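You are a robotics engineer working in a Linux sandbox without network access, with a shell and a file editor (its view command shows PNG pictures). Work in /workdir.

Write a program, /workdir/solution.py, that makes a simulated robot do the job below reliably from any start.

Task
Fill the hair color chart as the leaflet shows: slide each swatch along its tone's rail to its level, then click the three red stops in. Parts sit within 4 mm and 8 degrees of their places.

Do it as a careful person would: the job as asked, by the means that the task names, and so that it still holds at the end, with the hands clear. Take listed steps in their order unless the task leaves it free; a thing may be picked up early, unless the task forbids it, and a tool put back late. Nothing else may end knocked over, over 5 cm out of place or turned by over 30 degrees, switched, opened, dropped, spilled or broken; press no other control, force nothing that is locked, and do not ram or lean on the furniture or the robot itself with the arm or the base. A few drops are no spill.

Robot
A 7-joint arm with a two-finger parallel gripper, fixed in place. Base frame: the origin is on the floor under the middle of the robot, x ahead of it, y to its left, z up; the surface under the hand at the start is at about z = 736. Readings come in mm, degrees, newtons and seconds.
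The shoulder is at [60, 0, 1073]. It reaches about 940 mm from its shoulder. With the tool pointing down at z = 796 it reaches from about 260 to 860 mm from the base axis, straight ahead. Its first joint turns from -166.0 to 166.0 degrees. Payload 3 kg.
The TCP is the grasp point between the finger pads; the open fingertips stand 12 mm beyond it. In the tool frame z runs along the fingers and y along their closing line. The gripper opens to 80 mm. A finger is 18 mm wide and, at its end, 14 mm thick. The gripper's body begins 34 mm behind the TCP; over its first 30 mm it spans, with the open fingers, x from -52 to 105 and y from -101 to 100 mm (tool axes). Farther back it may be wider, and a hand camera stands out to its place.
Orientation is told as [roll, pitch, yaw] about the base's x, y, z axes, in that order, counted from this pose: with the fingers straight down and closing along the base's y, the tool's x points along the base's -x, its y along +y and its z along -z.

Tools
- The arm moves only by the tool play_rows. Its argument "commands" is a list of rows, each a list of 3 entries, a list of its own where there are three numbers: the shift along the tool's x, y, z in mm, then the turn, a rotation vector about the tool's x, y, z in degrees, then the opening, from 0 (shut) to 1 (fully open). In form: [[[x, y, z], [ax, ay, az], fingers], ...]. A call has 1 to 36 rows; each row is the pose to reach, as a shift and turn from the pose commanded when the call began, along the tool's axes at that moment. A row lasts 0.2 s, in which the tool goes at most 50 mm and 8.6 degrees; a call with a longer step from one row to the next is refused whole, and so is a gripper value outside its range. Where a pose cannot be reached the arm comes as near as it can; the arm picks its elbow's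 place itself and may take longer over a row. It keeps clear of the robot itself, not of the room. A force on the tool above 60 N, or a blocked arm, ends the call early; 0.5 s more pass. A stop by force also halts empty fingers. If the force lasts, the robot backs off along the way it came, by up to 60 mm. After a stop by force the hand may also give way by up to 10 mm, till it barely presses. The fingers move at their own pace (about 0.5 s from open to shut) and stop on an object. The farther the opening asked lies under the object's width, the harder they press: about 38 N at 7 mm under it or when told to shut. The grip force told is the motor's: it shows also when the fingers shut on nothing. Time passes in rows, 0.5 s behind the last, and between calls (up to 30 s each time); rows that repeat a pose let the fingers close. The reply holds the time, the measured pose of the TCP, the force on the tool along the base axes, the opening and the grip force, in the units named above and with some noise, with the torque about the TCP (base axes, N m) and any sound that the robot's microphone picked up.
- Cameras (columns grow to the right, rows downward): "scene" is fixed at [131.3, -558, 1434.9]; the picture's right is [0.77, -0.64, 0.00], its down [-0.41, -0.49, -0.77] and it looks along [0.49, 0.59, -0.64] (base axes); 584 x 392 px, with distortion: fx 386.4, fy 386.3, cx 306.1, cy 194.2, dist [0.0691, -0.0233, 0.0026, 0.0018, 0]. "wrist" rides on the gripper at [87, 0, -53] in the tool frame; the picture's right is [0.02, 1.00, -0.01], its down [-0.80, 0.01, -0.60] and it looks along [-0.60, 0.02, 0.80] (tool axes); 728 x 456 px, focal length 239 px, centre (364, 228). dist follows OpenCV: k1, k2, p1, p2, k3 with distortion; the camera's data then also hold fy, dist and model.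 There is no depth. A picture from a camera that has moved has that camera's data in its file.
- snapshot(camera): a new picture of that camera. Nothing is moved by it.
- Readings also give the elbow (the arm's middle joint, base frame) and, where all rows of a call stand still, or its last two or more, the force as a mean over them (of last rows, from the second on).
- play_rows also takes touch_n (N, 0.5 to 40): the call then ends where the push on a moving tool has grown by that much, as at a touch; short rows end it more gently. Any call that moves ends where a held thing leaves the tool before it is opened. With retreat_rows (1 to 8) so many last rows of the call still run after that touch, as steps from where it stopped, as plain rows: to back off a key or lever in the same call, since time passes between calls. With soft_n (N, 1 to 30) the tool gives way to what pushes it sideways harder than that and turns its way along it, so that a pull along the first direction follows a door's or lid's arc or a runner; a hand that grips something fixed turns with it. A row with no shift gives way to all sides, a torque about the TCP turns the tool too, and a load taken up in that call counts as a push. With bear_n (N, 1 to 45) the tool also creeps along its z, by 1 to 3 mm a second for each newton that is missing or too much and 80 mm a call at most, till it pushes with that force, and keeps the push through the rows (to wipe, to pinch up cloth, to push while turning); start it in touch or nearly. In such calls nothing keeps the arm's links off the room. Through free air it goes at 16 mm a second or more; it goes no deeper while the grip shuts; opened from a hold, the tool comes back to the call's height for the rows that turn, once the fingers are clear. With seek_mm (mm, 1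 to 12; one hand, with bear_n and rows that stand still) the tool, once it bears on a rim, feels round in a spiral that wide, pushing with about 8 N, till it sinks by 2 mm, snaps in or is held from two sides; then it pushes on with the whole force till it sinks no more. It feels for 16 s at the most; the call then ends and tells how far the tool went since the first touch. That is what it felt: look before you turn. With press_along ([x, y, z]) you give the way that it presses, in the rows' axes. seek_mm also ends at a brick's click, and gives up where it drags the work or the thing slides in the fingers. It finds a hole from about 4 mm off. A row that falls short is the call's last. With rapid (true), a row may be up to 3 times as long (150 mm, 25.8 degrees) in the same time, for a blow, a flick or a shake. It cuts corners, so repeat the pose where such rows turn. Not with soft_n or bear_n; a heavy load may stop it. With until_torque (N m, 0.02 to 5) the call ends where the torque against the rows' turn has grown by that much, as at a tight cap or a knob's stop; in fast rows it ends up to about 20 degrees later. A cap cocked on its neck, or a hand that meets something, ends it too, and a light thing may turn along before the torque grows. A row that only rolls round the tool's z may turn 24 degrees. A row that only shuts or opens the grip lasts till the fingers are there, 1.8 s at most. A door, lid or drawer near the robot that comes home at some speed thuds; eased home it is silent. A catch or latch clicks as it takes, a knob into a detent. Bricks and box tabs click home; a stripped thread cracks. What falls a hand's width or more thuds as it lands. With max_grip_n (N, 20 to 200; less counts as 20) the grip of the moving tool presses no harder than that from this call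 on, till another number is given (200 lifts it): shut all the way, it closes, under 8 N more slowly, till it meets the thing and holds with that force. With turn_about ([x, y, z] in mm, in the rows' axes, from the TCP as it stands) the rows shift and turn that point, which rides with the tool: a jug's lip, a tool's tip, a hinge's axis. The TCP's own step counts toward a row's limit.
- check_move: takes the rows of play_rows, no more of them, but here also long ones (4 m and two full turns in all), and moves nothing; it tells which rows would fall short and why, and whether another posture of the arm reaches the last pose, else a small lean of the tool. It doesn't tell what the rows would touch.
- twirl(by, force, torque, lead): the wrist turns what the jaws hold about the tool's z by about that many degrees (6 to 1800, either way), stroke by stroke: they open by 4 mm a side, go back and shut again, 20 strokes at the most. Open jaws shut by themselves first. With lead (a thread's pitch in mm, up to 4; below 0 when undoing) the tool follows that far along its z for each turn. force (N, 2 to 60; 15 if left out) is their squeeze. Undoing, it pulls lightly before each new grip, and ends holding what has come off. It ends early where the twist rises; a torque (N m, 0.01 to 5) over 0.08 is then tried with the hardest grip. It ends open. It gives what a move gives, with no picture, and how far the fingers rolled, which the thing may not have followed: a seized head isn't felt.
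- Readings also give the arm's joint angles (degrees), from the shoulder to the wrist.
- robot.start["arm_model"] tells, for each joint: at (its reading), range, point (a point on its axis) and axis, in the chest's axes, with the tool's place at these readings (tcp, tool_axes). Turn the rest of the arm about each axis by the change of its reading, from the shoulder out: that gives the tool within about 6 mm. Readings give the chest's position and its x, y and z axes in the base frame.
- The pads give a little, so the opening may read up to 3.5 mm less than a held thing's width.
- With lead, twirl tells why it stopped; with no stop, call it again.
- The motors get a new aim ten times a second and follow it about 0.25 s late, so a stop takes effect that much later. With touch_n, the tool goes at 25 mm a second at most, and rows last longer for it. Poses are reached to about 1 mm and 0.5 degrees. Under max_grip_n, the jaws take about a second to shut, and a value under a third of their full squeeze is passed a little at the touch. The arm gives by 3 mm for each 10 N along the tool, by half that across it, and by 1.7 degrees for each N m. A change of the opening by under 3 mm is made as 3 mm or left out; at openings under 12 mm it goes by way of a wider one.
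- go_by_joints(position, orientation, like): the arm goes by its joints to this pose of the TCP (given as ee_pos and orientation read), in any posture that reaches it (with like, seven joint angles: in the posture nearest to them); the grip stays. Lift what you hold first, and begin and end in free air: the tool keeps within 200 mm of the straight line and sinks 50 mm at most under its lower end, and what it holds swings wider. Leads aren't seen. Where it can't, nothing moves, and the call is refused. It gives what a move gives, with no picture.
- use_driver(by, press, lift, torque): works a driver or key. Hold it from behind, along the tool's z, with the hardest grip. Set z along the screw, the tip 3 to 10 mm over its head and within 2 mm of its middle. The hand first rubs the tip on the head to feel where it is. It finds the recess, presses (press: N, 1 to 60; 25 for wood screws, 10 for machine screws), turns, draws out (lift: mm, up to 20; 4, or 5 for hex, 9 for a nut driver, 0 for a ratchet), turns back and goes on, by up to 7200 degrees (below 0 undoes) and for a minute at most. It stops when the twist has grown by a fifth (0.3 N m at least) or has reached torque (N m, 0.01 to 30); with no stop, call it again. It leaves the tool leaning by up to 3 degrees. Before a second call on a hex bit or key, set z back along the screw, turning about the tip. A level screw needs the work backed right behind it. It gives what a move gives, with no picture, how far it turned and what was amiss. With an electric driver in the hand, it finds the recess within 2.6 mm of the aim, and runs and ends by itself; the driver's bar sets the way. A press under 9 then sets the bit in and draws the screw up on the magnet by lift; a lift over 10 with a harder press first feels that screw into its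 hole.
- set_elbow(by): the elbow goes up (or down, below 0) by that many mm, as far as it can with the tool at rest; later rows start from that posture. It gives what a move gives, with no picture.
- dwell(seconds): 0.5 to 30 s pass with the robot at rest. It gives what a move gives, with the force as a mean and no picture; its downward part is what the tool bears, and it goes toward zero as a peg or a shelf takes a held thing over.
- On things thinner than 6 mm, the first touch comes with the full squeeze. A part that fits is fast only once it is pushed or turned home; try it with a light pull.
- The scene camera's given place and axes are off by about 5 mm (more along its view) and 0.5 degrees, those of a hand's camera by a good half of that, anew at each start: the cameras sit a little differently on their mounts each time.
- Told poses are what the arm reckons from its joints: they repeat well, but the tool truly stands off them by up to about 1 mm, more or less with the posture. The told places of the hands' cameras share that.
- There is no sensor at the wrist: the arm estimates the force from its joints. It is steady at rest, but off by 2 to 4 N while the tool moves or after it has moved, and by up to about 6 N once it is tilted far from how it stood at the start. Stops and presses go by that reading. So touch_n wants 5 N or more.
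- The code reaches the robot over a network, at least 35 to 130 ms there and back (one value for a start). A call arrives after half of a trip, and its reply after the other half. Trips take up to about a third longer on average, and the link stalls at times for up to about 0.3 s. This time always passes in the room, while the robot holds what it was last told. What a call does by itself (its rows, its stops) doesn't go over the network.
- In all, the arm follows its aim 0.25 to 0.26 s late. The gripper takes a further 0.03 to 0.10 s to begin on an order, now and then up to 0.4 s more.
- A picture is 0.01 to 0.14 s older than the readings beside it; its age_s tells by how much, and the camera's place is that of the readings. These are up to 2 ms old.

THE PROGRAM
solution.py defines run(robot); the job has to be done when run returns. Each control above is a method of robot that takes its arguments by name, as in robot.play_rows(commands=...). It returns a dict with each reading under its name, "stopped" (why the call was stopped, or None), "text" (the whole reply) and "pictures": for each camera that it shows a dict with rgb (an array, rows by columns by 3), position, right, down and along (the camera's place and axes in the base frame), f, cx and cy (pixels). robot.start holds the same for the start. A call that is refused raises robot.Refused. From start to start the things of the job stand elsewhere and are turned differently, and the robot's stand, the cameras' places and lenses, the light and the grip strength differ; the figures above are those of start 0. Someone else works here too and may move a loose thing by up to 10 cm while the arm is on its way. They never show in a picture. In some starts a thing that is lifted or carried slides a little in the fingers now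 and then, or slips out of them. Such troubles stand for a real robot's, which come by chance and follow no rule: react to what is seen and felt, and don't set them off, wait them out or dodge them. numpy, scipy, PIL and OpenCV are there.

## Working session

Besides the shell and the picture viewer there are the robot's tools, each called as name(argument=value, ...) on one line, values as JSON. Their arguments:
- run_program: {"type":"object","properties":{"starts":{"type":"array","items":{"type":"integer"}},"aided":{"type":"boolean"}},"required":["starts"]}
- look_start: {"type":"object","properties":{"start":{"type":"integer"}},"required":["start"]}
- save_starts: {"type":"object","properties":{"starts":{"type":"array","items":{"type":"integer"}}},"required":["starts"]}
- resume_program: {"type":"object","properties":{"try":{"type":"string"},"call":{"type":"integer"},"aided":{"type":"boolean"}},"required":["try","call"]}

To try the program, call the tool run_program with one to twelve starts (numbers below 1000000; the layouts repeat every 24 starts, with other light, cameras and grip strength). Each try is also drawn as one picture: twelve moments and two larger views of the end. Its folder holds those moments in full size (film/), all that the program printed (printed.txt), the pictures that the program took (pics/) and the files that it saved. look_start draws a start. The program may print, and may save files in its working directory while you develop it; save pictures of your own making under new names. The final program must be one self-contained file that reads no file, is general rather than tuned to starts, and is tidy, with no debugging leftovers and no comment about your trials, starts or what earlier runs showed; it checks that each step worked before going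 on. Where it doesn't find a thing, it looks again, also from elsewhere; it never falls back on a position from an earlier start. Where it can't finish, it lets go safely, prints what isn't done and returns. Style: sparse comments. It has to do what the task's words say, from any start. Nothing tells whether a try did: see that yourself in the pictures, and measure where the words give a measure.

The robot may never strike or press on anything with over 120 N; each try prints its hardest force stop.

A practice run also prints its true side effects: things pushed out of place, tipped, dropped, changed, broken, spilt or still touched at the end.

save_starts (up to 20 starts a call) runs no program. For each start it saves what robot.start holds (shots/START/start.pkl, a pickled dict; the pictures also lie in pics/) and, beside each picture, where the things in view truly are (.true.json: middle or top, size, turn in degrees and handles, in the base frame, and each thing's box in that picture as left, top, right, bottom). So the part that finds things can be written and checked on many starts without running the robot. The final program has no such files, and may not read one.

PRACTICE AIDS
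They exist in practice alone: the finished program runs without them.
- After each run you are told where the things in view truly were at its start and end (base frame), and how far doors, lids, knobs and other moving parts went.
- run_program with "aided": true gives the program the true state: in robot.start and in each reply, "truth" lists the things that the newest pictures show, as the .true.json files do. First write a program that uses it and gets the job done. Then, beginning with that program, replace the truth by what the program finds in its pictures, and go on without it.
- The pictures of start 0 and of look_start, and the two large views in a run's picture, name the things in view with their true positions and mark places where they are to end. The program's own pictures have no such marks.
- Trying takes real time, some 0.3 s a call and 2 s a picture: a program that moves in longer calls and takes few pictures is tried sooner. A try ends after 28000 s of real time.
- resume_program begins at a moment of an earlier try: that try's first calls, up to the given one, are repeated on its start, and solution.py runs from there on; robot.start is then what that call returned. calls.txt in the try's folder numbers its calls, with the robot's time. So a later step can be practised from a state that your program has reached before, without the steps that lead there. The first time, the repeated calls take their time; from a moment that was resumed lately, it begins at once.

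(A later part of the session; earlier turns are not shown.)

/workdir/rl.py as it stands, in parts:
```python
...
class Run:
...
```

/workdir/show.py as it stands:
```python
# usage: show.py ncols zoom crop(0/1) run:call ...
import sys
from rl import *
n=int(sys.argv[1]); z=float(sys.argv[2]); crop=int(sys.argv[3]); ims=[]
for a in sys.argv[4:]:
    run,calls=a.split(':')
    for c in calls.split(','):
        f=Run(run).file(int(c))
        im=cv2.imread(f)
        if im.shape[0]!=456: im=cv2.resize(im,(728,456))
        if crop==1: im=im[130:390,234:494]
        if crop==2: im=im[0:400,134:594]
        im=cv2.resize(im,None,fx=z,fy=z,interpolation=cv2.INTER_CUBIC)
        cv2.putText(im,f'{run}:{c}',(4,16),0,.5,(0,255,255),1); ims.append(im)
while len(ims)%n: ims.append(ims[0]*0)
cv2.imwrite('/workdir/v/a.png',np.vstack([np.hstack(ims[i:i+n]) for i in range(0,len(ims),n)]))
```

```bash
cd /workdir && cat src/70_job.py
```

```text
class Job:
    def __init__(self, robot):
        self.arm = Arm(robot)
        self.bench = Bench(self.arm)
        self.to_do = [(label, label[1]) for label in LABELS] + [(STOP, tone) for tone in TONES]
        self.pushes = dict.fromkeys(self.to_do, 0)
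        self.misses = dict.fromkeys(self.to_do, 0)
        self.held = self.grasp = None
        self.last_place = self.arm.aim.p

    def rail_grasps(self, kind, tone):
        """The grasps with which the hand gets along the rail."""
        bench = self.bench
        seats = [bench.seat(x, tone) for x in (POCKET_X, LEVEL_X.get(kind[0], POCKET_X))]
        room = [(min(bench.leaflet.distance((seat @ grasp.hold)(HAND_POINTS)).min() for seat in seats), grasp)
                for grasp in fitting_grasps(kind, bench.scale)
                if all(self.arm.reaches(seat @ grasp.hold) for seat in seats)]
        if not room:
            raise Trouble("the rail is out of reach")
        enough = min(15, max(gap for gap, _ in room) - 1)
        return [grasp for gap, grasp in room if gap > enough]

    def direct_grasp(self, part, tone):
        """A grasp that takes the part from the table right into its rail."""
        if part.stands and abs(part.frame.p[2] - self.bench.top) < 1:
            for grasp, spin in itertools.product(self.rail_grasps(part.kind, tone), spins_of(part.kind)):
                frame = part.frame.nudged([0, 0, 0], [0, 0, spin])
                tool = frame @ grasp.hold
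                if self.arm.reaches(tool, 706) and self.bench.admits(tool, grasp.opening, 10, part):
                    part.frame = frame
                    return grasp
        return None

    def any_grasp(self, part):
        arm, bench = self.arm, self.bench
        grasps = (moving_grasps(part.kind, bench.scale) if part.stands
                  else righting_grasps(part, bench.scale, bench.table))
        beyond = []
        for (stretch, margin), grasp in itertools.product(((700, 14), (708, 10), (714, 8), (714, 3)), grasps):
            tool = part.frame @ grasp.hold
            if (arm.reaches(tool, stretch) and not any(np.allclose(tool.R, R) for R in beyond)
                    and bench.admits(tool, grasp.opening, margin, part)):
                if arm.can_get_to(tool):
                    return grasp
                beyond.append(tool.R)
        return None

    def find(self, kind, tone):
        """A part of this kind as it lies now; missing ones are looked for first."""
        bench = self.bench
        needed = max(1, sum(other == kind for other, _ in self.to_do))
        searches = bench.searches(kind)
        for part in [part for part in bench.loose if part.kind == kind and not part.stands]:
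            bench.lose(part)
        while True:
            known = [part for part in bench.loose if part.kind == kind]
            if len(known) < needed:
                search = next(searches, None)
                if not search:
                    return None
                search()
                continue
            part = min(known, key=lambda part: norm(part.frame.p - self.last_place))
            if part.stands:
                grasp = self.direct_grasp(part, tone)
                part = bench.examine(part, part.frame @ grasp.hold if grasp else self.arm.aim)
            if part and part.kind == kind:
                self.last_place = part.frame.p
                return part

    def grips(self):
        return self.held is not None and 0.4 * self.grasp.width < self.arm.width < self.grasp.width + 2.5

    def check_grip(self):
        if not self.grips():
            raise Trouble("the fingers don't hold it")
        self.last_place = self.arm.tool.p

    def take(self, part, grasp):
        arm, bench = self.arm, self.bench
        tool = part.frame @ grasp.hold
        above = tool.at_height(part.frame(surface(boxes_of(part.kind, bench.scale), 99))[:, 2].max() + 22)
        arm.opening = grasp.opening
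        bench.travel(above)
        self.held, self.grasp = part, grasp
        bench.loose.remove(part)
        if not arm.fly([above]):
            raise Trouble("the arm doesn't reach it")
        if not arm.feel(tool, 8, 4) and arm.tool.p[2] > tool.p[2] + 2.5:
            raise Trouble("the fingers meet something on the way down")
        arm.grip(0)
        self.check_grip()

    def lift(self):
        self.arm.move(self.arm.aim.shifted(self.grasp.lift * UP), 15)
        self.check_grip()

    def let_go(self, frame=None):
        """Opens and lifts the hand; the part is expected at the frame, or else looked for anew."""
        arm, part, grasp = self.arm, self.held, self.grasp
        self.held = self.grasp = None
        if frame:
            self.bench.loose.append(Part(part.kind, frame))
        else:
            self.bench.lose(part, arm.passed, *[self.last_place] * int(norm(self.last_place - arm.passed) > 40))
        self.last_place = arm.passed
        arm.grip(arm.opening or max(grasp.width, arm.width) + 9)
        arm.move(arm.aim.shifted(grasp.lift * UP), 15)

    def is_easy(self, frame, grasp):
        tool = frame @ grasp.hold
        tools = [Frame(tool.p, yawed(spin) @ tool.R) for spin in (-15, 15)]
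        return (angle(tool.R[:, 2], tool.p - self.arm.shoulder) > 45
                and all(self.arm.reaches(tool, 690) and self.bench.admits(tool, grasp.opening, 15) for tool in tools))

    def free_place(self, part, grasp, wanted):
        """Where a part can be put down and taken with a wanted grasp: its frames as let go and at rest."""
        arm, bench = self.arm, self.bench
        body = surface(boxes_of(part.kind, bench.scale), 8)

        def laid(frame, down):
            R = turn(shortest_turn(frame.R @ down, -UP)) @ frame.R
            return Frame(UP * (bench.table - (body @ R[2]).min()), R)

        landing = laid(part.frame, grasp.landing)
        rest = laid(landing, grasp.rest)
        if grasp.rest != DOWN:
            wanted = righting_grasps(Part(part.kind, rest), bench.scale, bench.table)[:3]
        spots = [arm.polar(radius, arm.azimuth(bench.board.p) + side, 0)
                 for radius in range(420, 741, 40) for side in range(-48, 49, 4)]
        for spot in sorted(spots, key=lambda spot: norm(spot - part.frame.p)):
            if bench.gap(spot[None] + bench.top * UP) < 45:
                continue
            for spin in sorted(range(-180, 180, 20), key=abs):
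                first, last = [Frame(spot, yawed(spin)) @ frame for frame in (landing, rest)]
                if (bench.gap(last(body)) > 35 and self.is_easy(first, grasp)
                        and any(self.is_easy(last, other) for other in wanted) and arm.can_get_to(first @ grasp.hold)):
                    if bench.is_bare(last(body).mean(0)):
                        return first, last
                    break
        raise Trouble("there is no room to put it down")

    def put_down(self, frame):
        """Lowers the held part to this frame; True if it meets the ground."""
        arm = self.arm
        tool = frame @ self.grasp.hold
        self.bench.travel(tool.shifted(self.grasp.lift * UP))
        arm.fly([tool.shifted(18 * UP)])
        self.check_grip()
        return not arm.feel(tool.shifted(-8 * UP), 6, 2)

    def move_aside(self, part, grasp, wanted):
        landing, rest = self.free_place(part, grasp, wanted)
        self.take(part, grasp)
        self.lift()
        if not self.put_down(landing):
            raise Trouble("there is no table under it")
        self.let_go(rest if part.stands else None)

    def clear_around(self, part):
        bench = self.bench
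        for other in sorted(bench.loose, key=lambda other: norm(other.frame.p - part.frame.p))[1:]:
            if other.stands and other in bench.loose and norm(other.frame.p - part.frame.p) < 130:
                other = bench.examine(other, self.arm.aim)
                grasp = other and self.any_grasp(other)
                if grasp:
                    return self.move_aside(other, grasp, [grasp])
        raise Trouble("the hand can't get at it")

    def lower_into_pocket(self, tone):
        arm, bench = self.arm, self.bench
        task = self.held.kind, tone
        bench.travel((bench.seat(POCKET_X, tone) @ self.grasp.hold).at_height(bench.top + 56))
        self.check_grip()
        if not bench.board_is_in_place(arm.look()):
            bench.follow_board()
        home = bench.seat(POCKET_X + (0, 0, 1.5, -1.5)[self.misses[task] % 4], tone) @ self.grasp.hold
        arm.sounds.clear()
        bench.travel(home.shifted(30 * UP))
        arm.fly([home.shifted(29 * UP)])
        arm.feel(arm.aim.at_height(home.p[2] + 11), 8)
        for _ in range(2):
            self.check_grip()
            arm.feel(arm.aim.at_height(home.p[2] - 5), 6, 2)
            if arm.tool.p[2] < home.p[2] + 2.8 or self.snapped():
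                return self.check_grip()
        self.misses[task] += 1
        raise Trouble("it doesn't go into the pocket")

    def slide(self, seat):
        arm, along = self.arm, seat.R[:, 0]
        arm.move(arm.aim.at_height(arm.tool.p[2] + 0.3))
        end = (seat.shifted(-1.5 * along) @ self.grasp.hold).at_height(arm.aim.p[2])
        length = (arm.aim.p - end.p) @ along
        stages = [(arm.aim.shifted(-8 * along), 1.5), (end.shifted(5 * along), 5)] if length > 15 else []
        for goal, step in stages + [(end, 1.5)]:
            if not arm.feel(goal, 8, step):
                break
        arm.move(Frame(arm.tool.p, arm.aim.R))
        return seat.shifted(along * ((arm.tool.p - seat.p) @ along))

    def snapped(self):
        return "snap" in " ".join(self.arm.sounds)

    def press(self):
        arm = self.arm
        rest = arm.force
        while not self.snapped() and arm.force[2] < 50 and arm.tool.p[2] - arm.aim.p[2] < 32:
            sideways = (arm.force - rest) * [1, 1, 0]
            if not arm.move(arm.aim.shifted(sideways / 6 - 2.5 * UP)):
                break
        arm.move(Frame(arm.tool.p, arm.aim.R), 5)

    def push_home(self, tone):
        """Slides a swatch to its level or presses a stop in; True if that was heard to snap."""
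        kind = self.held.kind
        seat = self.bench.seat(LEVEL_X.get(kind[0], POCKET_X), tone)
        self.pushes[kind, tone] += 1
        if kind == STOP:
            self.press()
        else:
            seat = self.slide(seat)
        self.let_go(seat)
        return kind == STOP and self.snapped()

    def place_in_rail(self, part, tone):
        """How far along the rail a part stands, if it stands in it."""
        seat = self.bench.seat(0, tone)
        x, y, z = seat.local(part.frame.p) / self.bench.scale
        square = min(abs(wrap(part.frame.yaw + spin - seat.yaw)) for spin in spins_of(part.kind)) < 7
        lowest = POCKET_X - 3 if part.kind == STOP else LEVEL_X["3"] - 6
        return x if part.stands and square and abs(y) < 4 and abs(z) < 3.3 and lowest < x < POCKET_X + 3 else None

    def is_home(self, part, tone):
        x = self.place_in_rail(part, tone)
        if x is None:
            return False
        pushed_again = self.pushes[part.kind, tone] > 1
        if part.kind == STOP:
            return pushed_again
        return -2.8 < x - LEVEL_X[part.kind[0]] < (2.8 if pushed_again else 1.5)

    def advance(self, part, tone):
        """Takes a part one step nearer to its place; True if it is sure to be there."""
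        wanted = self.rail_grasps(part.kind, tone)
        x = self.place_in_rail(part, tone)
        if x is not None:
            part.frame = self.bench.seat(x, tone)
            self.arm.sounds.clear()
            self.take(part, wanted[0])
            return self.push_home(tone)
        grasp = self.direct_grasp(part, tone)
        if grasp:
            self.take(part, grasp)
            self.lift()
            self.lower_into_pocket(tone)
            return self.push_home(tone)
        grasp = self.any_grasp(part)
        return self.move_aside(part, grasp, wanted) if grasp else self.clear_around(part)

    def recover(self):
        """Frees the hand: what it still holds goes back to where it was taken from."""
        if self.grips() and not self.arm.opening:
            with suppress(Trouble):
                self.put_down(self.held.frame)
                self.let_go(self.held.frame)
        if self.held:
            self.let_go()

    def fit(self, kind, tone):
        bench = self.bench
        reason = "it doesn't get to its place"
        for _ in range(20):
            misses = self.misses[kind, tone]
            try:
                part = self.find(kind, tone)
                if not part:
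                    reason = "it is not found"
                    break
                if self.is_home(part, tone) or self.advance(part, tone):
                    return bench.fitted.append(bench.loose.pop())
            except Trouble as trouble:
                reason = str(trouble)
                self.recover()
            if kind == STOP and self.misses[kind, tone] > misses:
                self.refit(LEVELS[-1] + tone)
        raise Trouble(reason)

    def refit(self, label):
        """Makes sure that a swatch is still in its place."""
        part = next(part for part in self.bench.fitted if part.kind == label)
        self.bench.fitted.remove(part)
        self.bench.loose.append(part)
        self.fit(label, label[1])

    def work(self):
        self.bench.measure_board()
        self.bench.measure_leaflet()
        self.bench.survey()
        while self.to_do:
            self.fit(*self.to_do[0])
            self.to_do.pop(0)

    def withdraw(self):
        arm = self.arm
        self.recover()
        raised = arm.aim.at_height(max(arm.aim.p[2], TABLE_GUESS + 120))
        azimuth = arm.azimuth(raised.p)
        arm.fly([raised, Frame(arm.polar(420, azimuth, TABLE_GUESS + 240), raised.R)])


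def run(robot):
    job = Job(robot)
    try:
        job.work()
    except (Trouble, robot.Refused) as trouble:
        names = [f"the stop of rail {tone}" if kind == STOP else f"swatch {kind}" for kind, tone in job.to_do]
        print(f"Not fitted: {', '.join(names)}. Gave up at {names[0]}: {trouble}.")
    else:
        print("The chart is filled and its three stops are in.")
    with suppress(Trouble):
        job.withdraw()
```

```bash
cd /workdir && cat src/58_grasps.py src/60_bench.py
```

```text
DOWN = (0, 0, -1)
# Ways to put a part down: its direction that points down as it is let go, the one that does
# once it is at rest, and how far that is from standing.
LANDINGS = {
    "swatch": [(DOWN, DOWN, 0), ((0, -1, -1), DOWN, 20), ((0, 1, 0.2), (0, 1, 0.2), 60),
               ((0, -0.45, 1), (0, -0.45, 1), 100), *[((x, 0, 0), (x, 0, 0), 50) for x in (-1, 1)]],
    STOP: [(DOWN, DOWN, 0), ((0, 0, 1), (0, 0, 1), 100),
           *[((x, y, 0.25), (x, y, 0.25), 50) for x, y in ((-1, 0), (1, 0), (0, -1), (0, 1))]],
}


@dataclass
class Grasp:
    """A way to hold a part: the tool's pose in the part's frame and the part's width there."""
    hold: Frame
    width: float
    opening: float
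    cost: float = 0.0
    landing: tuple = DOWN
    rest: tuple = DOWN
    lift: float = 30.0


@lru_cache(maxsize=None)
def finger_points(opening):
    return np.vstack([lattice(box, 5) for box in finger_boxes(opening)])


def surface(boxes, step):
    return np.vstack([lattice(box, step) for box in boxes])


def leaning(yaw, tilt):
    return yawed(yaw) @ turn([0, tilt, 0]) @ FINGERS_DOWN


def grasp_at(site, floor, width, yaw, tilt=0.0, room=15.0, cost=0.0):
    """The grasp at a site of a standing part whose fingertips reach down to the floor height."""
    tips = 12 * np.cos(np.radians(tilt)) + 9 * abs(np.sin(np.radians(tilt)))
    return Grasp(Frame(np.array([*site, floor + tips]), leaning(yaw, tilt)), width, width + room, cost)


def fitting_grasps(kind, scale):
    """Upright grasps across a part's thin side, with which it can be put into a rail."""
    floor = -18 * scale + 3 if kind == STOP else -13.5 * scale + 2.5
    return [grasp_at((0, 0), floor, 12.5 * scale, yaw, room=room) for room in (15, 7) for yaw in (180, 0)]


def moving_grasps(kind, scale):
    """All grasps with which a standing part can be taken elsewhere, the plainest first."""
    thin_floor, wide_floor, length = (-15, -15, 24) if kind == STOP else (-11, -19, 31.5)
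    sites = [((x, 0), thin_floor, 12.5, 0, 2 * abs(x)) for x in (0, -7, 7)]
    sites.append(((0, 0), wide_floor, length, 90, 5))
    if kind != STOP:
        sites.append(((0, -27), -23.5, 24, 90, 70))
    grasps = [grasp_at(np.multiply(site, scale), floor * scale, width * scale, yaw + side + skew, tilt,
                       room + abs(skew) / 2, cost + abs(tilt) + 1.5 * abs(skew) + 2 * (15 - room))
              for site, floor, width, yaw, cost in sites for side in (0, 180) for room in (15, 7)
              for skew in (0, -10, 10, -20, 20) for tilt in (0, -12, 12, -22, 22, -30, 32, 42, 50)]
    off_centre = [Grasp(grasp.hold.nudged([0, shift, 0]), grasp.width, min(grasp.opening + 2 * abs(shift), 80),
                        grasp.cost + 40) for grasp in grasps for shift in (-15, 15)]
    return sorted(grasps + off_centre, key=lambda grasp: grasp.cost)


def pinch(points, rigid, slope):
    """How the pads close on points in the tool frame: the points' span, and how well they are held."""
    x, y, z = points.T
    near = (abs(x) < 11) & (z < 14)
    if not near.any() or z.min() < -30:
        return None
    low, high = y[near].min(), y[near].max()
    passed = (abs(x - slope * (14 - z) / 2) < 11 + abs(slope) * (14 - z) / 2) & (z < 14)
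    on_pads = rigid & (abs(x) < 7.5) & (z > -6) & (z < 10)
    touches = [points[on_pads & (abs(y - side) < 2), ::2] for side in (low, high)]
    firmness = min(map(len, touches))
    if firmness < 6 or high - low > 45 or np.ptp(y[passed]) > high - low + 3:
        return None
    opposed = norm(touches[0].mean(0) - touches[1].mean(0)) < 0.45 * (high - low)
    return (low, high, firmness) if opposed else None


def righting_grasps(part, scale, table):
    """Grasps for a part in any posture, first those with which it is put down nearest to standing."""
    boxes = boxes_of(part.kind, scale)
    body = part.frame(surface(boxes, 2))
    rigid = np.arange(len(body)) < len(surface(boxes[:2], 2))
    middle = body[rigid].mean(0)
    landings = LANDINGS.get(part.kind, LANDINGS["swatch"])
    directions, _, prices = map(np.array, zip(*landings))
    tilts = np.arange(-35, 76, 5)
    downs = np.array([-leaning(0, tilt)[2] for tilt in tilts])
    least_height = np.maximum((finger_points(30) @ downs.T).max(0) + 2.5, (HAND_POINTS @ downs.T).max(0) + 6)
    grasps = []
    for axis, side, tilt in itertools.product(part.frame.R.T, (0, 180), (0, -15, 15, -25, -30, -35, 30, 45)):
        crooked = abs(angle(axis, UP) - 90)
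        if crooked > 40:
            continue
        R = leaning(heading(axis) + 90 + side, tilt)
        falls = downs @ R.T @ part.frame.R
        costs = (1.3 * angle(falls[:, None], directions) + prices
                 + (0.1 * abs(tilts) + 0.12 * abs(tilt) + crooked / 2)[:, None])
        for x, z in itertools.product(range(-18, 19, 3), range(-24, 4, 3)):
            tool = Frame(middle, R).nudged([x, 0, z])
            points = tool.local(body)
            held = tool.p[2] - table > least_height[tilts == tilt][0] and pinch(points, rigid, -R[2, 0] / R[2, 2])
            if held:
                low, high, firmness = held
                allowed = np.where(((points @ downs.T).max(0) > least_height)[:, None], costs, np.inf)
                k, way = np.unravel_index(allowed.argmin(), allowed.shape)
                hold = part.frame.inverse() @ tool.nudged([0, (low + high) / 2, 0])
                grasps += [Grasp(hold, high - low, high - low + room, allowed.min() + 150 / firmness + 16 - room,
                                 tuple(falls[k]), landings[way][1], 65) for room in (16, 9)]
    return sorted((grasp for grasp in grasps if grasp.cost < np.inf), key=lambda grasp: grasp.cost)


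class Bench:
    """What is known about the things on the table, and how the hand gets about and looks among them."""

    def __init__(self, arm):
        self.arm = arm
        self.loose, self.fitted = [], []
        self.lost = {kind: [] for kind in LABELS + [STOP]}
        self.board = self.scale = self.white = self.leaflet = None

    @property
    def table(self):
        return self.board.p[2] - BOARD_THICKNESS * self.scale

    @property
    def top(self):
        return self.table + PART_HEIGHT * self.scale

    def seat(self, x, tone):
        """The frame of a part that stands in a rail."""
        return self.board.nudged(np.array([x, RAIL_Y[tone], PART_HEIGHT]) * self.scale)

    def board_guesses(self):
        arm = self.arm
        middle = np.array([560, 220, TABLE_GUESS + BOARD_THICKNESS])
        yield spot_board(View(arm.robot.start["pictures"]["scene"]), middle, 420)[1].p
        for azimuth in (0, 25, 50, -25, 75):
            yield arm.polar(600, azimuth, middle[2])

    def measure_board(self):
        arm = self.arm
        for guess in self.board_guesses():
            arm.fly([arm.viewpoint(guess, arm.azimuth(guess), 290, 15)])
            views = [arm.look()]
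            score, board, scale = spot_board(views[0], guess, 200)
            if score < 0.7:
                continue
            azimuth = arm.azimuth(board.p)
            for yaw, distance, pitch in ((0, 190, 35), (-70, 190, 5), (0, 210, -22), (70, 190, 5), (140, 200, 0)):
                while pitch > 0 and not arm.reaches(arm.viewpoint(board.p, azimuth + yaw, distance, pitch), 690):
                    pitch -= 3
                arm.fly([arm.viewpoint(board.p, azimuth + yaw, distance, pitch)])
                views.append(arm.look())
            with suppress(Trouble):
                arm.camera_fix, self.board, self.scale = calibrate(views, board, scale)
                self.white = paper_white(views[0].corrected(arm.camera_fix), self.board, self.scale)
                return
        raise Trouble("the chart's board is not found")

    def measure_leaflet(self):
        arm, azimuth = self.arm, self.arm.azimuth(self.board.p)
        views = []
        for radius, spread in ((620, 14), (560, 8), (600, 22)):
            for side, height in ((spread, 170), (0, 290), (-spread, 170)):
                place = arm.polar(radius, azimuth + side, self.table + height)
                arm.fly([Frame(place, yawed(azimuth) @ turn([0, -25, 0]) @ FINGERS_DOWN)])
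                views.append(arm.look())
            with suppress(Trouble):
                self.leaflet = find_leaflet(views, self.board, self.table)
                return
        raise Trouble("the leaflet's stand is not found")

    def board_distance(self, points, rim=7):
        box = np.array([[*np.negative(BOARD_HALF), -40], [*BOARD_HALF, rim]]) * self.scale
        return box_distance(self.board.local(points), box)

    def gap(self, points, ignored=None):
        """The least distance of the points from the things on the table."""
        gaps = [self.leaflet.distance(points).min()]
        low = points[points[:, 2] < self.top + 45]
        if len(low):
            gaps.append(self.board_distance(low).min())
            gaps += [part.distance(low, self.scale).min() for part in self.loose + self.fitted if part is not ignored]
        return min(gaps)

    def admits(self, tool, opening, margin, ignored=None):
        """Whether the hand can be at this pose; the fingers need a quarter of the margin."""
        if not self.arm.reaches(tool):
            return False
        hand, fingers = tool(HAND_POINTS), tool(finger_points(round(opening)))
        return (hand[:, 2].min() > self.table + 5 and fingers[:, 2].min() > self.table + 1.5
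                and self.gap(fingers, ignored) > margin / 4 and self.gap(hand) > margin)

    def travel(self, goal):
        """Goes to a pose over the things on the table, drawing back from the leaflet if need be."""
        arm = self.arm
        ends = [pose.at_height(max(pose.p[2], self.top + 56)) for pose in (arm.aim, goal)]
        ways = []
        for back in (0, 60, 130, 220, 400):
            inner = [Frame(arm.polar(max(arm.radius(end.p) - back, min(arm.radius(end.p), 430)),
                                     arm.azimuth(end.p), end.p[2]), end.R) for end in ends]
            way = [ends[0], *(inner if back else []), ends[1]]
            poses = [pose for a, b in zip(way, way[1:]) for pose in arm.path(a, b, 20)]
            room = [min(self.leaflet.distance(pose(HAND_POINTS)).min(), 725 - arm.posture(pose)[0], 25)
                    for pose in ends + poses]
            ways.append((min(room), way))
            if min(room) > min(room[:2]) - 1:
                break
        return arm.fly(max(ways, key=lambda way: way[0])[1] + [goal])

    def views_of(self, target, like, distance=125, slant=18, apart=25):
        """Pictures of a point from ever other sides, beginning with the hand turned as in `like`."""
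        arm = self.arm
        arm.opening = arm.opening and 80
        yaw = heading(like.R[:, 1]) - 90
        poses = [arm.viewpoint(target, yaw + spin, distance, pitch, off_axis) for spin in range(0, 360, 30)
                 for pitch in (0, -20, 20, 40) for off_axis in (20, 0)]

        def sight(pose):
            return unit((pose @ arm.mount).p - target)

        def cost(pose):
            roll = abs(arm.posture(pose)[1] - arm.posture(like)[1])
            return roll / 2 + norm(lean_of(pose)) + 2 * abs(angle(sight(pose), UP) - slant)

        used = []
        for pose in sorted(poses, key=cost):
            if (all(angle(sight(pose), other) > apart for other in used) and arm.reaches(pose, 705)
                    and self.admits(pose, 80, 15)):
                used.append(sight(pose))
                self.travel(pose)
                yield arm.look()

    def board_is_in_place(self, view):
        places, pixels = find_marks(view, self.board, self.scale, 4)
        misses = norm(view.project(self.board(places * self.scale)) - pixels)
        return len(misses) > 0 and np.median(misses) < 1.6

    def follow_board(self):
        """Finds the board anew, in case it was moved."""
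        for view in itertools.islice(self.views_of(self.board.p, self.arm.aim, 220), 4):
            for search in (False, True):
                guess = spot_board(view, self.board.p, 130, [self.scale])[1] if search else self.board
                places, pixels = find_marks(view, guess, self.scale, 8)
                if len(places) < 4:
                    continue
                fit = least_squares(lambda x: (view.project(slid(guess, x)(places * self.scale)) - pixels).ravel(),
                                    np.zeros(3), loss="soft_l1", f_scale=0.5)
                if np.median(abs(fit.fun)) < 1:
                    moved = slid(guess, fit.x) @ self.board.inverse()
                    self.board = moved @ self.board
                    for part in self.fitted:
                        part.frame = moved @ part.frame
                    return
        raise Trouble("the board is not found again")

    def on_table(self, points):
        points = points - UP * (points[..., 2:] - self.table)
        return (self.board_distance(points) > 3) & (self.leaflet.distance(points) > 3)

    def note(self, found):
        """Enters a part in the list of loose ones, in place of what was thought to be there."""
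        def same(part):
            return (norm(part.frame.p - found.frame.p) < 18
                    or part.kind == found.kind != STOP and found.score > 0.89)

        self.loose = [part for part in self.loose if not same(part)] + [found]

    def take_stock(self, views):
        parts = [part for view in views
                 for part in spot_parts(view, self.top, self.scale, self.white, self.on_table)]
        for part in sorted(parts, key=lambda part: part.score):
            self.note(part)

    def survey(self, spin=0, height=150):
        """Looks over the whole table."""
        arm, views = self.arm, []
        arm.opening = 80
        for radius, sides in ((720, (-36, -12, 12, 36)), (560, (45, 15, -15, -45)), (400, (-40, 0, 40))):
            for azimuth in arm.azimuth(self.board.p) + np.array(sides):
                poses = (upright(arm.polar(radius - back, azimuth, self.table + height), azimuth + spin)
                         for back in range(0, 200, 20))
                for pose in itertools.islice((pose for pose in poses if self.admits(pose, 80, 25)), 1):
                    self.travel(pose)
                    views.append(arm.look())
        self.take_stock(views)

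    def lose(self, part, *places):
        """Strikes a part off the list and remembers where to look for it."""
        if part in self.loose:
            self.loose.remove(part)
        self.lost[part.kind][:0] = places or [part.frame.p]

    def recognize(self, view, kind, guess):
        """The standing part near this frame, if there clearly is one."""
        if kind == STOP:
            part = fit_stop(view, redness(view, self.white), guess, self.scale)
            return part if part.score > (0.94 if self.on_table(guess.p) else 0.83) else None
        part = read_swatch(view, guess, self.scale, slack=6)
        return part if part.score > 0.86 else None

    def examine(self, part, like):
        """Takes a close look at a standing part; gives what two pictures agree is there now."""
        sightings = []
        for view in itertools.islice(self.views_of(part.frame.p, like, apart=19), 5):
            found = self.recognize(view, part.kind, part.frame)
            for earlier in filter(None, sightings):
                if found and found.agrees(earlier, 2.5 if found.kind == STOP else 1.8):
                    if not self.on_table(found.frame.p) and not self.board_is_in_place(view):
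                        self.follow_board()
                    self.loose.remove(part)
                    self.note(earlier)
                    return earlier
            sightings.append(found)
            if sightings == [None] * 3:
                break
        self.lose(part)
        return None

    def look_around(self, place):
        target = np.array([*place[:2], self.top])
        self.take_stock(itertools.islice(self.views_of(target, self.arm.aim, 210), 2))

    def find_fallen(self, kind, place):
        """Looks for a part in any posture; two sets of pictures have to agree on it."""
        known = [part for part in self.loose + self.fitted if norm((part.frame.p - place)[:2]) < 170]

        def room(points):
            return np.min([points[:, 2] - self.table, self.board_distance(points, 0),
                           *(part.distance(points, self.scale) for part in known)], 0)

        fits = []
        for distance, slant, reach in ((165, 37, 85), (145, 30, 50), (155, 45, 50)):
            around = np.array([*place[:2], self.table])
            views = itertools.islice(self.views_of(around + 25 * UP, self.arm.aim, distance, slant, 36), 4)
            edges = [unexplained_edges(view, kind, self.scale, self.white, known) for view in views]
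            part = fit_fallen(edges, kind, self.scale, around, reach, room)
            if not part or part.score < 0.2:
                return
            if any(part.agrees(other, 5) for other in fits):
                if part.stands:
                    height = self.top if abs(part.frame.p[2] - self.top) < 3 else part.frame.p[2]
                    part.frame = Frame(part.frame.p, yawed(part.frame.yaw)).at_height(height)
                self.loose.append(part)
                return
            fits.append(part)
            place = part.frame.p

    def searches(self, kind):
        """Ever wider searches for a part, beginning where it was lost."""
        lost = self.lost[kind]
        for spin, height in ((0, 150), (60, 130), (-50, 170), (160, 130)):
            for place in lost[:3]:
                ways = [partial(self.look_around, place), partial(self.find_fallen, kind, place)]
                doubtful = sum(norm(place - other) < 8 for other in lost) > 1
                yield from reversed(ways) if doubtful else ways
            yield partial(self.survey, spin, height)
            for place, side in itertools.product(lost[:1], (0, 120, 240)):
                yield partial(self.find_fallen, kind, place + yawed(spin + side) @ [90, 0, 0])

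    def is_bare(self, place):
        """Whether the table shows nothing but its grain around this place."""
        place = np.array([*place[:2], self.table])
        points = place + raster(55, 55, 1.0)
        near = norm(points - place) < 50
        for view in self.views_of(place, self.arm.aim, 160):
            seen = np.log(view.sample(view.rgb, points) + 20)
            shown = near & (cv2.erode(view.sample(view.clear, points), np.ones((15, 15))) > 0.99)
            if shown.sum() > 0.7 * near.sum():
                return abs(blur(seen, 1.2) - blur(seen, 4))[shown].max() < 0.15
        return False
```

```bash
cd /workdir && cat src/debug.py src/droptest.py; ./ev 016_19 235 400 | cut -c1-220
```

```text
# ---- development only
import time as _time, pickle as _pickle, traceback as _tb
np.set_printoptions(precision=1, suppress=True, linewidth=200)
_LOG = []
_calls = [0]
_T0, _LIMIT = [_time.time()], [1800]
def _short(x):
    if isinstance(x, Part): return f"<{x.kind} {x.frame.p} {x.frame.yaw:.0f} s={x.score:.2f} up={x.frame.R[2].round(2).tolist()}>"
    if isinstance(x, Frame): return f"F{x.p}y{x.yaw:.0f}"
    if isinstance(x, Grasp): return f"G({x.hold.p} yaw{heading(x.hold.R[:,1])-90:.0f} lean{norm(lean_of(x.hold)):.0f} w{x.width:.0f} o{x.opening:.0f} c{x.cost:.0f} land{np.round(x.landing,2).tolist() if x.landing!=DOWN else ''} rest{x.rest if x.landing!=DOWN else ''})"
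    if isinstance(x, (list, tuple)): return "[" + ",".join(_short(y) for y in x[:4]) + "]"
    if isinstance(x, float): return f"{x:.2f}"
    if isinstance(x, View): return "view"
    return str(x)[:80]
def _log(*a):
    _LOG.append(f"{_calls[0]:4d} " + " ".join(str(x) for x in a))
def _trace(cls, *names):
    for name in names:
        if not hasattr(cls, name): continue
        def make(f, name=name):
            def g(self, *a, **k):
                _log(">", name, *[_short(x) for x in a])
                try: r = f(self, *a, **k)
                except Trouble as e:
                    _log("!", name, e); raise
                if r is not None: _log("<", name, _short(r))
                return r
            return g
        setattr(cls, name, make(getattr(cls, name)))
_trace(Bench, *"measure_board measure_leaflet board_is_in_place follow_board survey recognize examine look_around is_bare find_fallen".split())
_trace(Job, *[n for n in vars(Job) if not n.startswith('_') and n not in "rail_grasps check_grip grips is_easy work direct_grasp is_home snapped place_in_rail".split() and callable(vars(Job)[n])])
_ff = fit_fallen
def fit_fallen(*a):
    r = _ff(*a); _log('  fit_fallen', len(a[0]), _short(r)); return r
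class _Robot:
    def __init__(s, r): s.r = r; s.start = r.start; s.Refused = r.Refused; s.truths = {0: r.start.get('truth')}; s.widths = {}; s.w = 80
    def __getattr__(s, name):
        def f(**k):
            if _time.time() - _T0[0] > _LIMIT[0]: raise RuntimeError('watchdog')
            r = getattr(s.r, name)(**k); _calls[0] += 1
            if name == 'snapshot':
                s.truths[_calls[0]] = r.get('truth'); s.widths[_calls[0]] = s.w; _log("   snap", k['camera'])
            elif name == 'check_move': _log('   check', r['text'][:90].replace('\n', ' '))
            elif 'ee_pos' in r:
                s.w = r['gripper_width']
                c = k.get('commands', [[[0, 0, 0]]])
                _log("  ", name[:4], len(c), np.array(c[-1][0]), k.get('touch_n', ''), "->", r['ee_pos'], r['orientation'], "F", r['ft_force'], "w", r['gripper_width'], r.get('heard') or '', (r['stopped'] or '')[:60], 't', r['time'])
            return r
        return f
_run, _init, _jobs = run, Job.__init__, []
def _init2(self, robot): _init(self, robot); _jobs.append(self)
Job.__init__ = _init2
def run(robot):
    r = _Robot(robot); t0 = _time.time()
    try: _run(r)
    except Exception: print(_tb.format_exc()[-500:])
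    finally:
        open('log.txt', 'w').write("\n".join(_LOG) + "\n")
        b = _jobs[0].bench; a = _jobs[0].arm
        _pickle.dump(dict(truths=r.truths, widths=r.widths, fix=a.camera_fix, mount=(a.mount.p, a.mount.R), board=(b.board.p, b.board.R), scale=b.scale, white=b.white,
                          leaflet=(b.leaflet.frame.p, b.leaflet.frame.R, b.leaflet.half_width, b.leaflet.slope)), open('state.pkl', 'wb'))
        print('calls', _calls[0], 'real', round(_time.time() - t0), 'troubles', [l.strip().replace('! advance ','') for l in _LOG if ' ! advance' in l or ' ! find' in l], {k: sum(f'> {k}' in l for l in _LOG) for k in 'advance move_aside survey look_around find_fallen follow_board clear_around'.split()})
        if r.start.get('truth'):
            T = robot.snapshot(camera='scene')['truth']; B = Frame(np.array(T[0]['centre']), b.board.R); out = []
            for t in T[1:]:
                if 'swatch' in t['name'] or 'stop' in t['name']:
                    q = B.local(np.array(t['centre'])); sw = 'swatch' in t['name']
                    d = min((q - np.array([x, y - 21.5 * sw, 13]) * b.scale for x in (LEVEL_X.values() if sw else [POCKET_X]) for y in RAIL_Y.values()), key=norm)
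                    out.append(f"{d[0]:.0f}" + ('' if norm(d[1:]) < 2.2 else f"({d[1]:.0f},{d[2]:.0f})"))
            print('dx', ' '.join(out))

_LIMIT[0] = 2700
_lower, _dropped = Job.lower_into_pocket, set()
def _lower2(self, tone):
    b, arm = self.bench, self.arm
    task = self.held.kind, tone
    rng = np.random.default_rng(int(abs(b.board.p[1]) * 100) + len(self.to_do))
    if task not in _dropped and rng.random() < (0.8 if task[0] == STOP else 0.5):
        _dropped.add(task)
        if rng.random() < 0.55:
            p = b.board(np.array([rng.uniform(-100, 110), rng.uniform(-125, 125), 0])); lean = rng.choice([0, 0, 30])
        else:
            p = arm.polar(np.clip(arm.radius(arm.aim.p), 430, 700), arm.azimuth(arm.aim.p), 0) + [*rng.uniform(-30, 30, 2), 0]; lean = rng.uniform(55, 85)
        p = np.array([*p[:2], b.top + 56 + (lean > 50) * rng.uniform(0, 40)])
        for _ in range(200):
            T = Frame(p, leaning(arm.azimuth(p) + rng.uniform(60, 130), lean) if lean else leaning(rng.uniform(0, 360), 0))
            if b.admits(T, 30, 10) and arm.can_get_to(T):
                b.travel(T); arm.grip(80); arm.grip(0); _log('DROP', task, p, lean)
                arm.passed = p + [*rng.uniform(-20, 20, 2), 0]
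                raise Trouble('test')
    return _lower(self, tone)
Job.lower_into_pocket = _lower2
 238 < recognize <3C [665.9 89.3 778. ] -82 s=0.94>
 240 < recognize <3V [453.3 217.2 766.2] 154 s=0.96>
 242 < recognize <3V [453.2 217.1 766.2] 154 s=0.96>
 251 DROP ('3V','V') [620.7 33. 822.2] 0
 251 ! advance test
 253 > look_around [616.6 52.9 822.2]
 257 > find_fallen 3V [616.6 52.9 822.2]
 265 fit_fallen 4 <3V [634.7 25.9 782. ] -44 s=0.30 up=[-0.23,-0.06,0.97]>
 273 fit_fallen 4 <3V [634.7 25.9 781.9] -44 s=0.28 up=[-0.22,-0.07,0.97]>
 274 < any_grasp G([-8.2 -0.7 5.5] yaw-179 lean4 w14 o30 c16 land[-0.04,0.07,-1.0] rest(0,0,-1))
 285 < put_down True
 287 > look_around [473.2 32. 775.9]
 293 < recognize <3V [478.5 25.3 766.2] -44 s=0.93>
 295 < recognize <3V [478.4 25.2 766.2] -43 s=0.94>
 306 > push_home V
 315 < recognize <3V [593.9 80.4 778. ] -82 s=0.93>
 319 < recognize <3V [593.6 79.5 778. ] -82 s=0.96>
 319 > follow_board
 323 < recognize <5N [ 744. -247.3 766.2] 157 s=0.95>
 325 < recognize <5N [ 744.6 -247.5 766.2] 157 s=0.95>
 336 > push_home N
 345 < recognize <5N [742.9 68. 778. ] -82 s=0.93>
 347 < recognize <5N [742.9 68.4 778. ] -82 s=0.91>
 349 < recognize <5C [783.2 281. 766.2] 3 s=0.95>
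 351 < recognize <5C [781.7 281.5 766.2] 4 s=0.93>
 353 ! advance the arm doesn't reach it
 355 > look_around [783.2 281. 788.2]
 361 < recognize <5C [783.2 280.5 766.2] 3 s=0.93>
 363 < recognize <5C [781.8 281.6 766.2] 3 s=0.93>
 365 < recognize <5C [783.2 281.7 766.2] 3 s=0.94>
 367 ! advance the arm doesn't reach it
 369 > find_fallen 5C [783.2 280.5 788.2]
 377 fit_fallen 4 <5C [781.7 280.8 767.1] 2 s=0.35 up=[0.0,-0.02,1.0]>
 383 fit_fallen 3 <5C [782.2 281.2 766.8] 4 s=0.36 up=[0.0,0.01,1.0]>
 385 < recognize <5C [783.2 281.2 766.2] 3 s=0.89>
 387 < recognize <5C [781.9 281.5 766.2] 3 s=0.93>
 389 ! advance the arm doesn't reach it
 391 > find_fallen 5C [783.2 281.2 788.2]
 399 fit_fallen 4 <5C [781.8 280.5 767.4] 2 s=0.38 up=[0.01,0.01,1.0]>
```

```bash
cd /workdir && ./lg 016_19 348 368 | cut -c1-240; ./ev 016_4 205 262 | cut -c1-220
```

```text
 348 play 20 [-176.1 -83.2 12.5] -> [789.8,246.1,822.5] [0.1,0.2,-10.4] F [-0.6,-0.3,1.0] w 79.9 
 349 snap wrist
 349 < recognize <5C [783.2 281. 766.2] 3 s=0.95>
 350 play 25 [ 51.4 77.6 -12.7] -> [732.4,319.8,835.2] [-0.1,0.2,122.7] F [1.1,0.8,0.4] w 79.9 
 351 snap wrist
 351 < recognize <5C [781.7 281.5 766.2] 4 s=0.93>
 351 > advance <5C [783.2 281. 766.2] 3 s=0.95> C
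 351 > take <5C [783.2 281. 766.2] 3 s=0.95> G([0. 0. 1.2] yaw0 lean0 w12 o27 c0 land rest)
 352 play 23 [ 59.9 -21.7 47.2] -> [770.2,276.8,822.6] [0.1,0.1,3.4] F [0.4,-0.7,-1.8] w 27.1 
 353 play 2 [-13.3 3.4 34.4] -> [770.1,276.3,821.1] [0.0,0.1,3.4] F [-0.3,-0.7,-1.0] w 27.1 
 353 ! take the arm doesn't reach it
 353 ! advance the arm doesn't reach it
 353 > recover
 353 > let_go
 354 play 5 [0. 0. 0.] -> [770.1,276.3,821.2] [0.1,0.1,3.4] F [-0.2,-0.8,-1.0] w 27.1 
 355 play 2 [ 0.1 0. -30. ] -> [769.9,276.6,851.2] [0.1,0.1,3.4] F [0.7,0.6,-1.2] w 27.1 
 355 > find 5C C
 355 > look_around [783.2 281. 788.2]
 356 play 12 [-26.8 -28.8 -66.4] -> [778.2,267.5,869.0] [0.2,0.0,-14.1] F [0.3,1.0,-0.7] w 79.9 
 357 snap wrist
 358 play 6 [ 27.5 4.6 -17.2] -> [752.9,278.9,887.1] [-0.2,-0.4,3.3] F [-0.2,0.8,-1.5] w 79.9 
 359 snap wrist
 359 > examine <5C [783.3 280.6 766.2] 3 s=0.96> F[783.3 280.6 767.4]y-177
 360 play 8 [-46. -9.9 70.3] -> [771.8,275.6,858.9] [-0.1,-0.2,-9.6] F [0.9,0.7,-1.4] w 79.9 
 361 snap wrist
 361 < recognize <5C [783.2 280.5 766.2] 3 s=0.93>
 362 play 25 [26.6 51.3 23.2] -> [734.1,319.8,835.5] [-0.2,-0.1,123.5] F [0.6,1.0,-0.8] w 79.9 
 363 snap wrist
 363 < recognize <5C [781.8 281.6 766.2] 3 s=0.93>
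 364 play 20 [ 63. -49.9 -15.5] -> [810.4,295.5,850.9] [0.0,-19.8,33.2] F [0.8,2.2,-1.4] w 79.9 
 365 snap wrist
 365 < recognize <5C [783.2 281.7 766.2] 3 s=0.94>
 365 > advance <5C [783.2 280.5 766.2] 3 s=0.93> C
 365 > take <5C [783.2 280.5 766.2] 3 s=0.93> G([0. 0. 1.2] yaw0 lean0 w12 o27 c0 land rest)
 366 play 8 [50.5 2.3 48.4] -> [791.7,284.8,831.5] [2.2,-6.0,12.7] F [0.6,-0.2,0.3] w 27.1 
 367 play 3 [13.7 -3.9 42. ] -> [790.5,284.4,830.3] [2.2,-6.0,12.2] F [0.1,1.9,0.1] w 27.1 
 367 ! take the arm doesn't reach it
 367 ! advance the arm doesn't reach it
 367 > recover
 367 > let_go
 368 play 5 [0. 0. 0.] -> [790.4,284.6,830.4] [2.2,-6.0,12.3] F [0.1,2.0,0.0] w 27.1 
 211 play 5 [0. 0. 0.] -> [423.6,261.8,834.3] [0.2,57.3,128.6] F [0.5,2.6,-2.6] w 79.9 thud,thud 
 212 DROP ('3V','V') [423.5 262. 834.3] 57.220620734185935
 212 ! advance test
 214 > look_around [406.1 277.8 834.3]
 218 > find_fallen 3V [406.1 277.8 834.3]
 226 fit_fallen 4 <3V [310.4 294.4 746. ] 176 s=0.16 up=[-0.64,0.03,-0.77]>
 226 > look_around [413.3 291.6 787.6]
 230 > find_fallen 3V [413.3 291.6 787.6]
 238 fit_fallen 4 <3V [328.8 361.8 744.1] -4 s=0.09 up=[-0.76,0.07,-0.65]>
 238 > survey 0 150
 260 > find_fallen 3V [496.1 277.8 834.3]
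```

```bash
cd /workdir && ls runs/016*19*/ | head; sed -n 345,370p runs/016*19*/calls.txt | cut -c1-400; ./lg 016_19 320 348 | cut -c1-200
```

```text
calls.txt
film
film.png
log.txt
pics
printed.txt
solution.py
state.pkl
345 620.8 s snapshot
346 622.4 s play_rows
347 622.4 s snapshot
348 626.4 s play_rows
349 626.4 s snapshot
350 632.4 s play_rows
351 632.4 s snapshot
352 637.7 s play_rows
353 638.5 s play_rows
354 640.0 s play_rows
355 641.7 s play_rows
356 643.5 s play_rows
357 643.5 s snapshot
358 645.5 s play_rows
359 645.5 s snapshot
360 647.1 s play_rows
361 647.2 s snapshot
362 652.4 s play_rows
363 652.5 s snapshot
364 657.0 s play_rows
365 657.1 s snapshot
366 658.9 s play_rows
367 659.7 s play_rows
368 661.2 s play_rows
369 662.1 s play_rows
370 663.5 s play_rows
 320 play 6 [ 86. 48.9 -65.7] -> [628.7,38.2,913.7] [0.1,0.1,-172.5] F [-0.2,0.4,-0.7] w 79.9 
 321 snap wrist
 321 > fit 5N N
 321 > find 5N N
 321 > examine <5N [ 743.5 -246.3 766.2] 156 s=0.95> F[ 743.5 -246.3 767.4]y156
 322 play 32 [124. 329.7 78.4] -> [794.7,-272.2,834.9] [-0.1,0.0,-23.7] F [0.6,1.3,-0.4] w 79.9 
 323 snap wrist
 323 < recognize <5N [ 744. -247.3 766.2] 157 s=0.95>
 324 play 5 [38.7 2.6 18. ] -> [760.4,-255.0,817.5] [-0.1,-0.1,-23.7] F [0.1,0.0,-0.5] w 79.9 
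 325 snap wrist
 325 < recognize <5N [ 744.6 -247.5 766.2] 157 s=0.95>
 325 > advance <5N [ 744. -247.3 766.2] 157 s=0.95> N
 325 > take <5N [ 744. -247.3 766.2] 157 s=0.95> G([0. 0. 1.2] yaw-180 lean0 w12 o27 c0 land rest)
 326 play 4 [18.1 0.5 29.3] -> [743.7,-247.0,788.1] [-0.1,0.0,-23.2] F [1.3,0.6,-0.2] w 27.8 
 327 play 2 [-0.4 -0.1 -0.1] -> [745.0,-247.2,787.8] [-0.1,0.0,-23.2] F [0.7,1.4,-0.9] w 27.8 
 328 play 6 [ 0.8 -0.4 20.4] 8 -> [743.7,-247.1,767.5] [-0.1,0.0,-22.7] F [0.4,0.8,1.2] w 27.8 
 329 play 5 [0. 0. 0.] -> [743.8,-246.9,767.9] [-0.1,-0.1,-22.7] F [-0.4,0.4,0.6] w 8.2 
 329 > lift
 330 play 2 [ 0. 0. -30.] -> [742.8,-247.3,797.1] [0.0,0.0,-22.7] F [0.3,1.0,-0.7] w 8.2 
 330 > lower_into_pocket N
 331 play 21 [ 76. 206.2 -24.8] -> [753.3,-27.6,822.6] [0.1,-0.3,97.5] F [0.0,0.3,0.8] w 8.2 
 332 snap wrist
 332 < board_is_in_place True
 333 play 4 [ 0.3 -1. 13.4] -> [754.3,-28.0,809.0] [0.0,0.0,97.9] F [0.4,1.5,-0.2] w 8.2 
 334 play 2 [-0.2 -0.1 0.8] -> [754.4,-28.0,808.0] [0.0,0.0,97.9] F [0.2,1.8,0.4] w 8.2 
 335 play 4 [ 0. -0. 17.8] 8 -> [754.0,-27.6,790.2] [0.0,0.0,97.9] F [-1.0,1.2,0.5] w 8.2 
 336 play 8 [ 0. 0. 16.] 6 -> [754.9,-27.7,779.6] [0.0,0.0,97.9] F [0.8,-1.2,0.4] w 8.2 STOP 8: touch
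 336 > push_home N
 336 > slide F[741.6 67.5 778. ]y-82
 337 play 1 [ 0. 0. -0.3] -> [754.9,-27.8,779.6] [0.0,0.0,97.9] F [0.9,-1.2,0.1] w 8.2 
 338 play 6 [-8. -0. 0.] 8 -> [753.5,-20.0,779.5] [0.0,0.0,97.9] F [0.6,1.2,0.4] w 8.2 
 339 play 17 [-84.8 -0.1 0. ] 8 -> [742.6,64.3,779.5] [0.0,0.0,97.9] F [-0.2,-0.6,-1.0] w 8.2 
 340 play 4 [-5. 0. 0.] 8 -> [741.3,68.5,779.4] [0.0,0.1,97.8] F [0.3,-0.4,-0.9] w 8.2 
 341 play 1 [0.5 0.2 0.5] -> [741.2,68.7,779.4] [0.0,0.0,97.8] F [0.4,-0.1,-0.9] w 8.2 
 341 < slide F[741.4 68.7 778. ]y-82
 341 > let_go F[741.4 68.7 778. ]y-82
 342 play 5 [0. 0. 0.] -> [741.2,68.7,779.4] [0.0,0.0,97.9] F [0.3,0.7,-0.9] w 21.1 
 343 play 2 [ 0. 0. -30.] -> [741.3,68.0,809.3] [0.0,0.0,97.8] F [-0.4,0.0,-0.3] w 21.1 
 343 < push_home False
 343 < advance False
 343 > find 5N N
 343 > examine <5N [741.4 68.7 778. ] -82 s=0.00> F[741.3 68.5 809.4]y-82
 344 play 5 [-57.9 -3.2 -37.9] -> [736.7,126.9,846.8] [0.0,0.0,97.8] F [0.4,-1.0,-0.4] w 79.9 
 345 snap wrist
 345 < recognize <5N [742.9 68. 778. ] -82 s=0.93>
 346 play 5 [39.7 2.5 18. ] -> [739.2,86.8,829.4] [0.0,0.0,97.8] F [0.0,-1.3,-0.4] w 79.9 
 347 snap wrist
 347 < recognize <5N [742.9 68.4 778. ] -82 s=0.91>
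 347 < board_is_in_place True
 347 > fit 5C C
 347 > find 5C C
 347 > examine <5C [782. 281.5 766.2] 3 s=0.93> F[782. 281.5 767.4]y-177
 348 play 20 [-176.1 -83.2 12.5] -> [789.8,246.1,822.5] [0.1,0.2,-10.4] F [-0.6,-0.3,1.0] w 79.9 
```

```bash
cd /workdir && ./lg 016_4 200 214 | cut -c1-220; python - <<'E'
from rl import *
r=Run('016_4')
for c in sorted(r.st['truths']):
    if 195<c<230:
        print(c,[(t['name'],t['centre']) for t in r.st['truths'][c] if '3V' in t['name'] or t['centre'][2]<700][:3])
E
python show.py 2 1 0 016_4:216,218
```

```text
 200 play 23 [ 48. 341. -5.1] -> [373.2,236.1,827.5] [-0.1,0.0,-135.3] F [0.2,0.1,1.7] w 79.5 
 201 snap wrist
 201 < recognize <3V [413.6 291.6 756.2] 45 s=0.96>
 202 play 5 [40.2 -2.2 16.5] -> [400.2,265.5,810.8] [-0.1,-0.1,-135.4] F [-0.4,0.1,1.6] w 79.5 
 203 snap wrist
 203 < recognize <3V [412.9 291.1 756.2] 44 s=0.95>
 203 > advance <3V [413.6 291.6 756.2] 45 s=0.96> V
 203 > take <3V [413.6 291.6 756.2] 45 s=0.96> G([0. 0. 1.8] yaw-180 lean0 w12 o27 c0 land rest)
 204 play 4 [27.9 -9.1 32.6] -> [413.1,291.9,778.1] [0.0,-0.1,-135.3] F [0.1,0.5,1.7] w 27.0 
 205 play 2 [ 0.2 0.5 -0.1] -> [414.2,291.8,778.4] [-0.1,0.0,-135.4] F [0.7,0.3,1.4] w 27.0 
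 206 play 6 [-0.5 -0.3 20.4] 8 -> [413.1,291.5,757.8] [-0.1,0.0,-135.4] F [-0.9,0.3,1.3] w 27.0 
 207 play 5 [0. 0. 0.] -> [413.1,291.4,757.8] [-0.1,0.0,-135.4] F [-1.1,0.2,1.1] w 7.8 
 207 > lift
 208 play 2 [ 0. 0. -30.] -> [413.3,291.6,787.6] [-0.1,-0.1,-135.3] F [0.2,0.8,-0.4] w 7.8 
 209 check every row is in reach
 210 play 19 [-13.8 28.1 -46.4] -> [423.6,261.8,834.3] [0.2,57.3,128.5] F [0.8,2.4,-2.6] w 7.8 
 211 play 5 [0. 0. 0.] -> [423.6,261.8,834.3] [0.2,57.3,128.6] F [0.5,2.6,-2.6] w 79.9 thud,thud 
 212 play 5 [0. 0. 0.] -> [423.6,261.8,834.3] [0.2,57.3,128.6] F [0.7,2.5,-2.7] w 0.0 
 212 DROP ('3V','V') [423.5 262. 834.3] 57.220620734185935
 212 ! advance test
 212 > recover
 212 > let_go
 213 play 5 [0. 0. 0.] -> [423.6,261.8,834.3] [0.2,57.3,128.6] F [0.7,2.6,-2.6] w 21.1 
 214 play 2 [ 25.2 0. -16.2] -> [423.3,262.0,863.7] [0.2,57.2,128.6] F [1.0,1.6,-4.5] w 21.1 
 214 > find 3V V
 214 > look_around [406.1 277.8 834.3]
197 []
199 []
201 []
203 []
216 [('hair swatch', [490.0, 104.0, -2.0])]
218 [('hair swatch', [490.0, 104.0, -2.0])]
220 [('hair swatch', [490.0, 104.0, -2.0])]
222 [('hair swatch', [490.0, 104.0, -2.0])]
224 [('hair swatch', [490.0, 104.0, -2.0])]
226 [('hair swatch', [490.0, 104.0, -2.0])]
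228 [('hair swatch', [490.0, 104.0, -2.0])]
```

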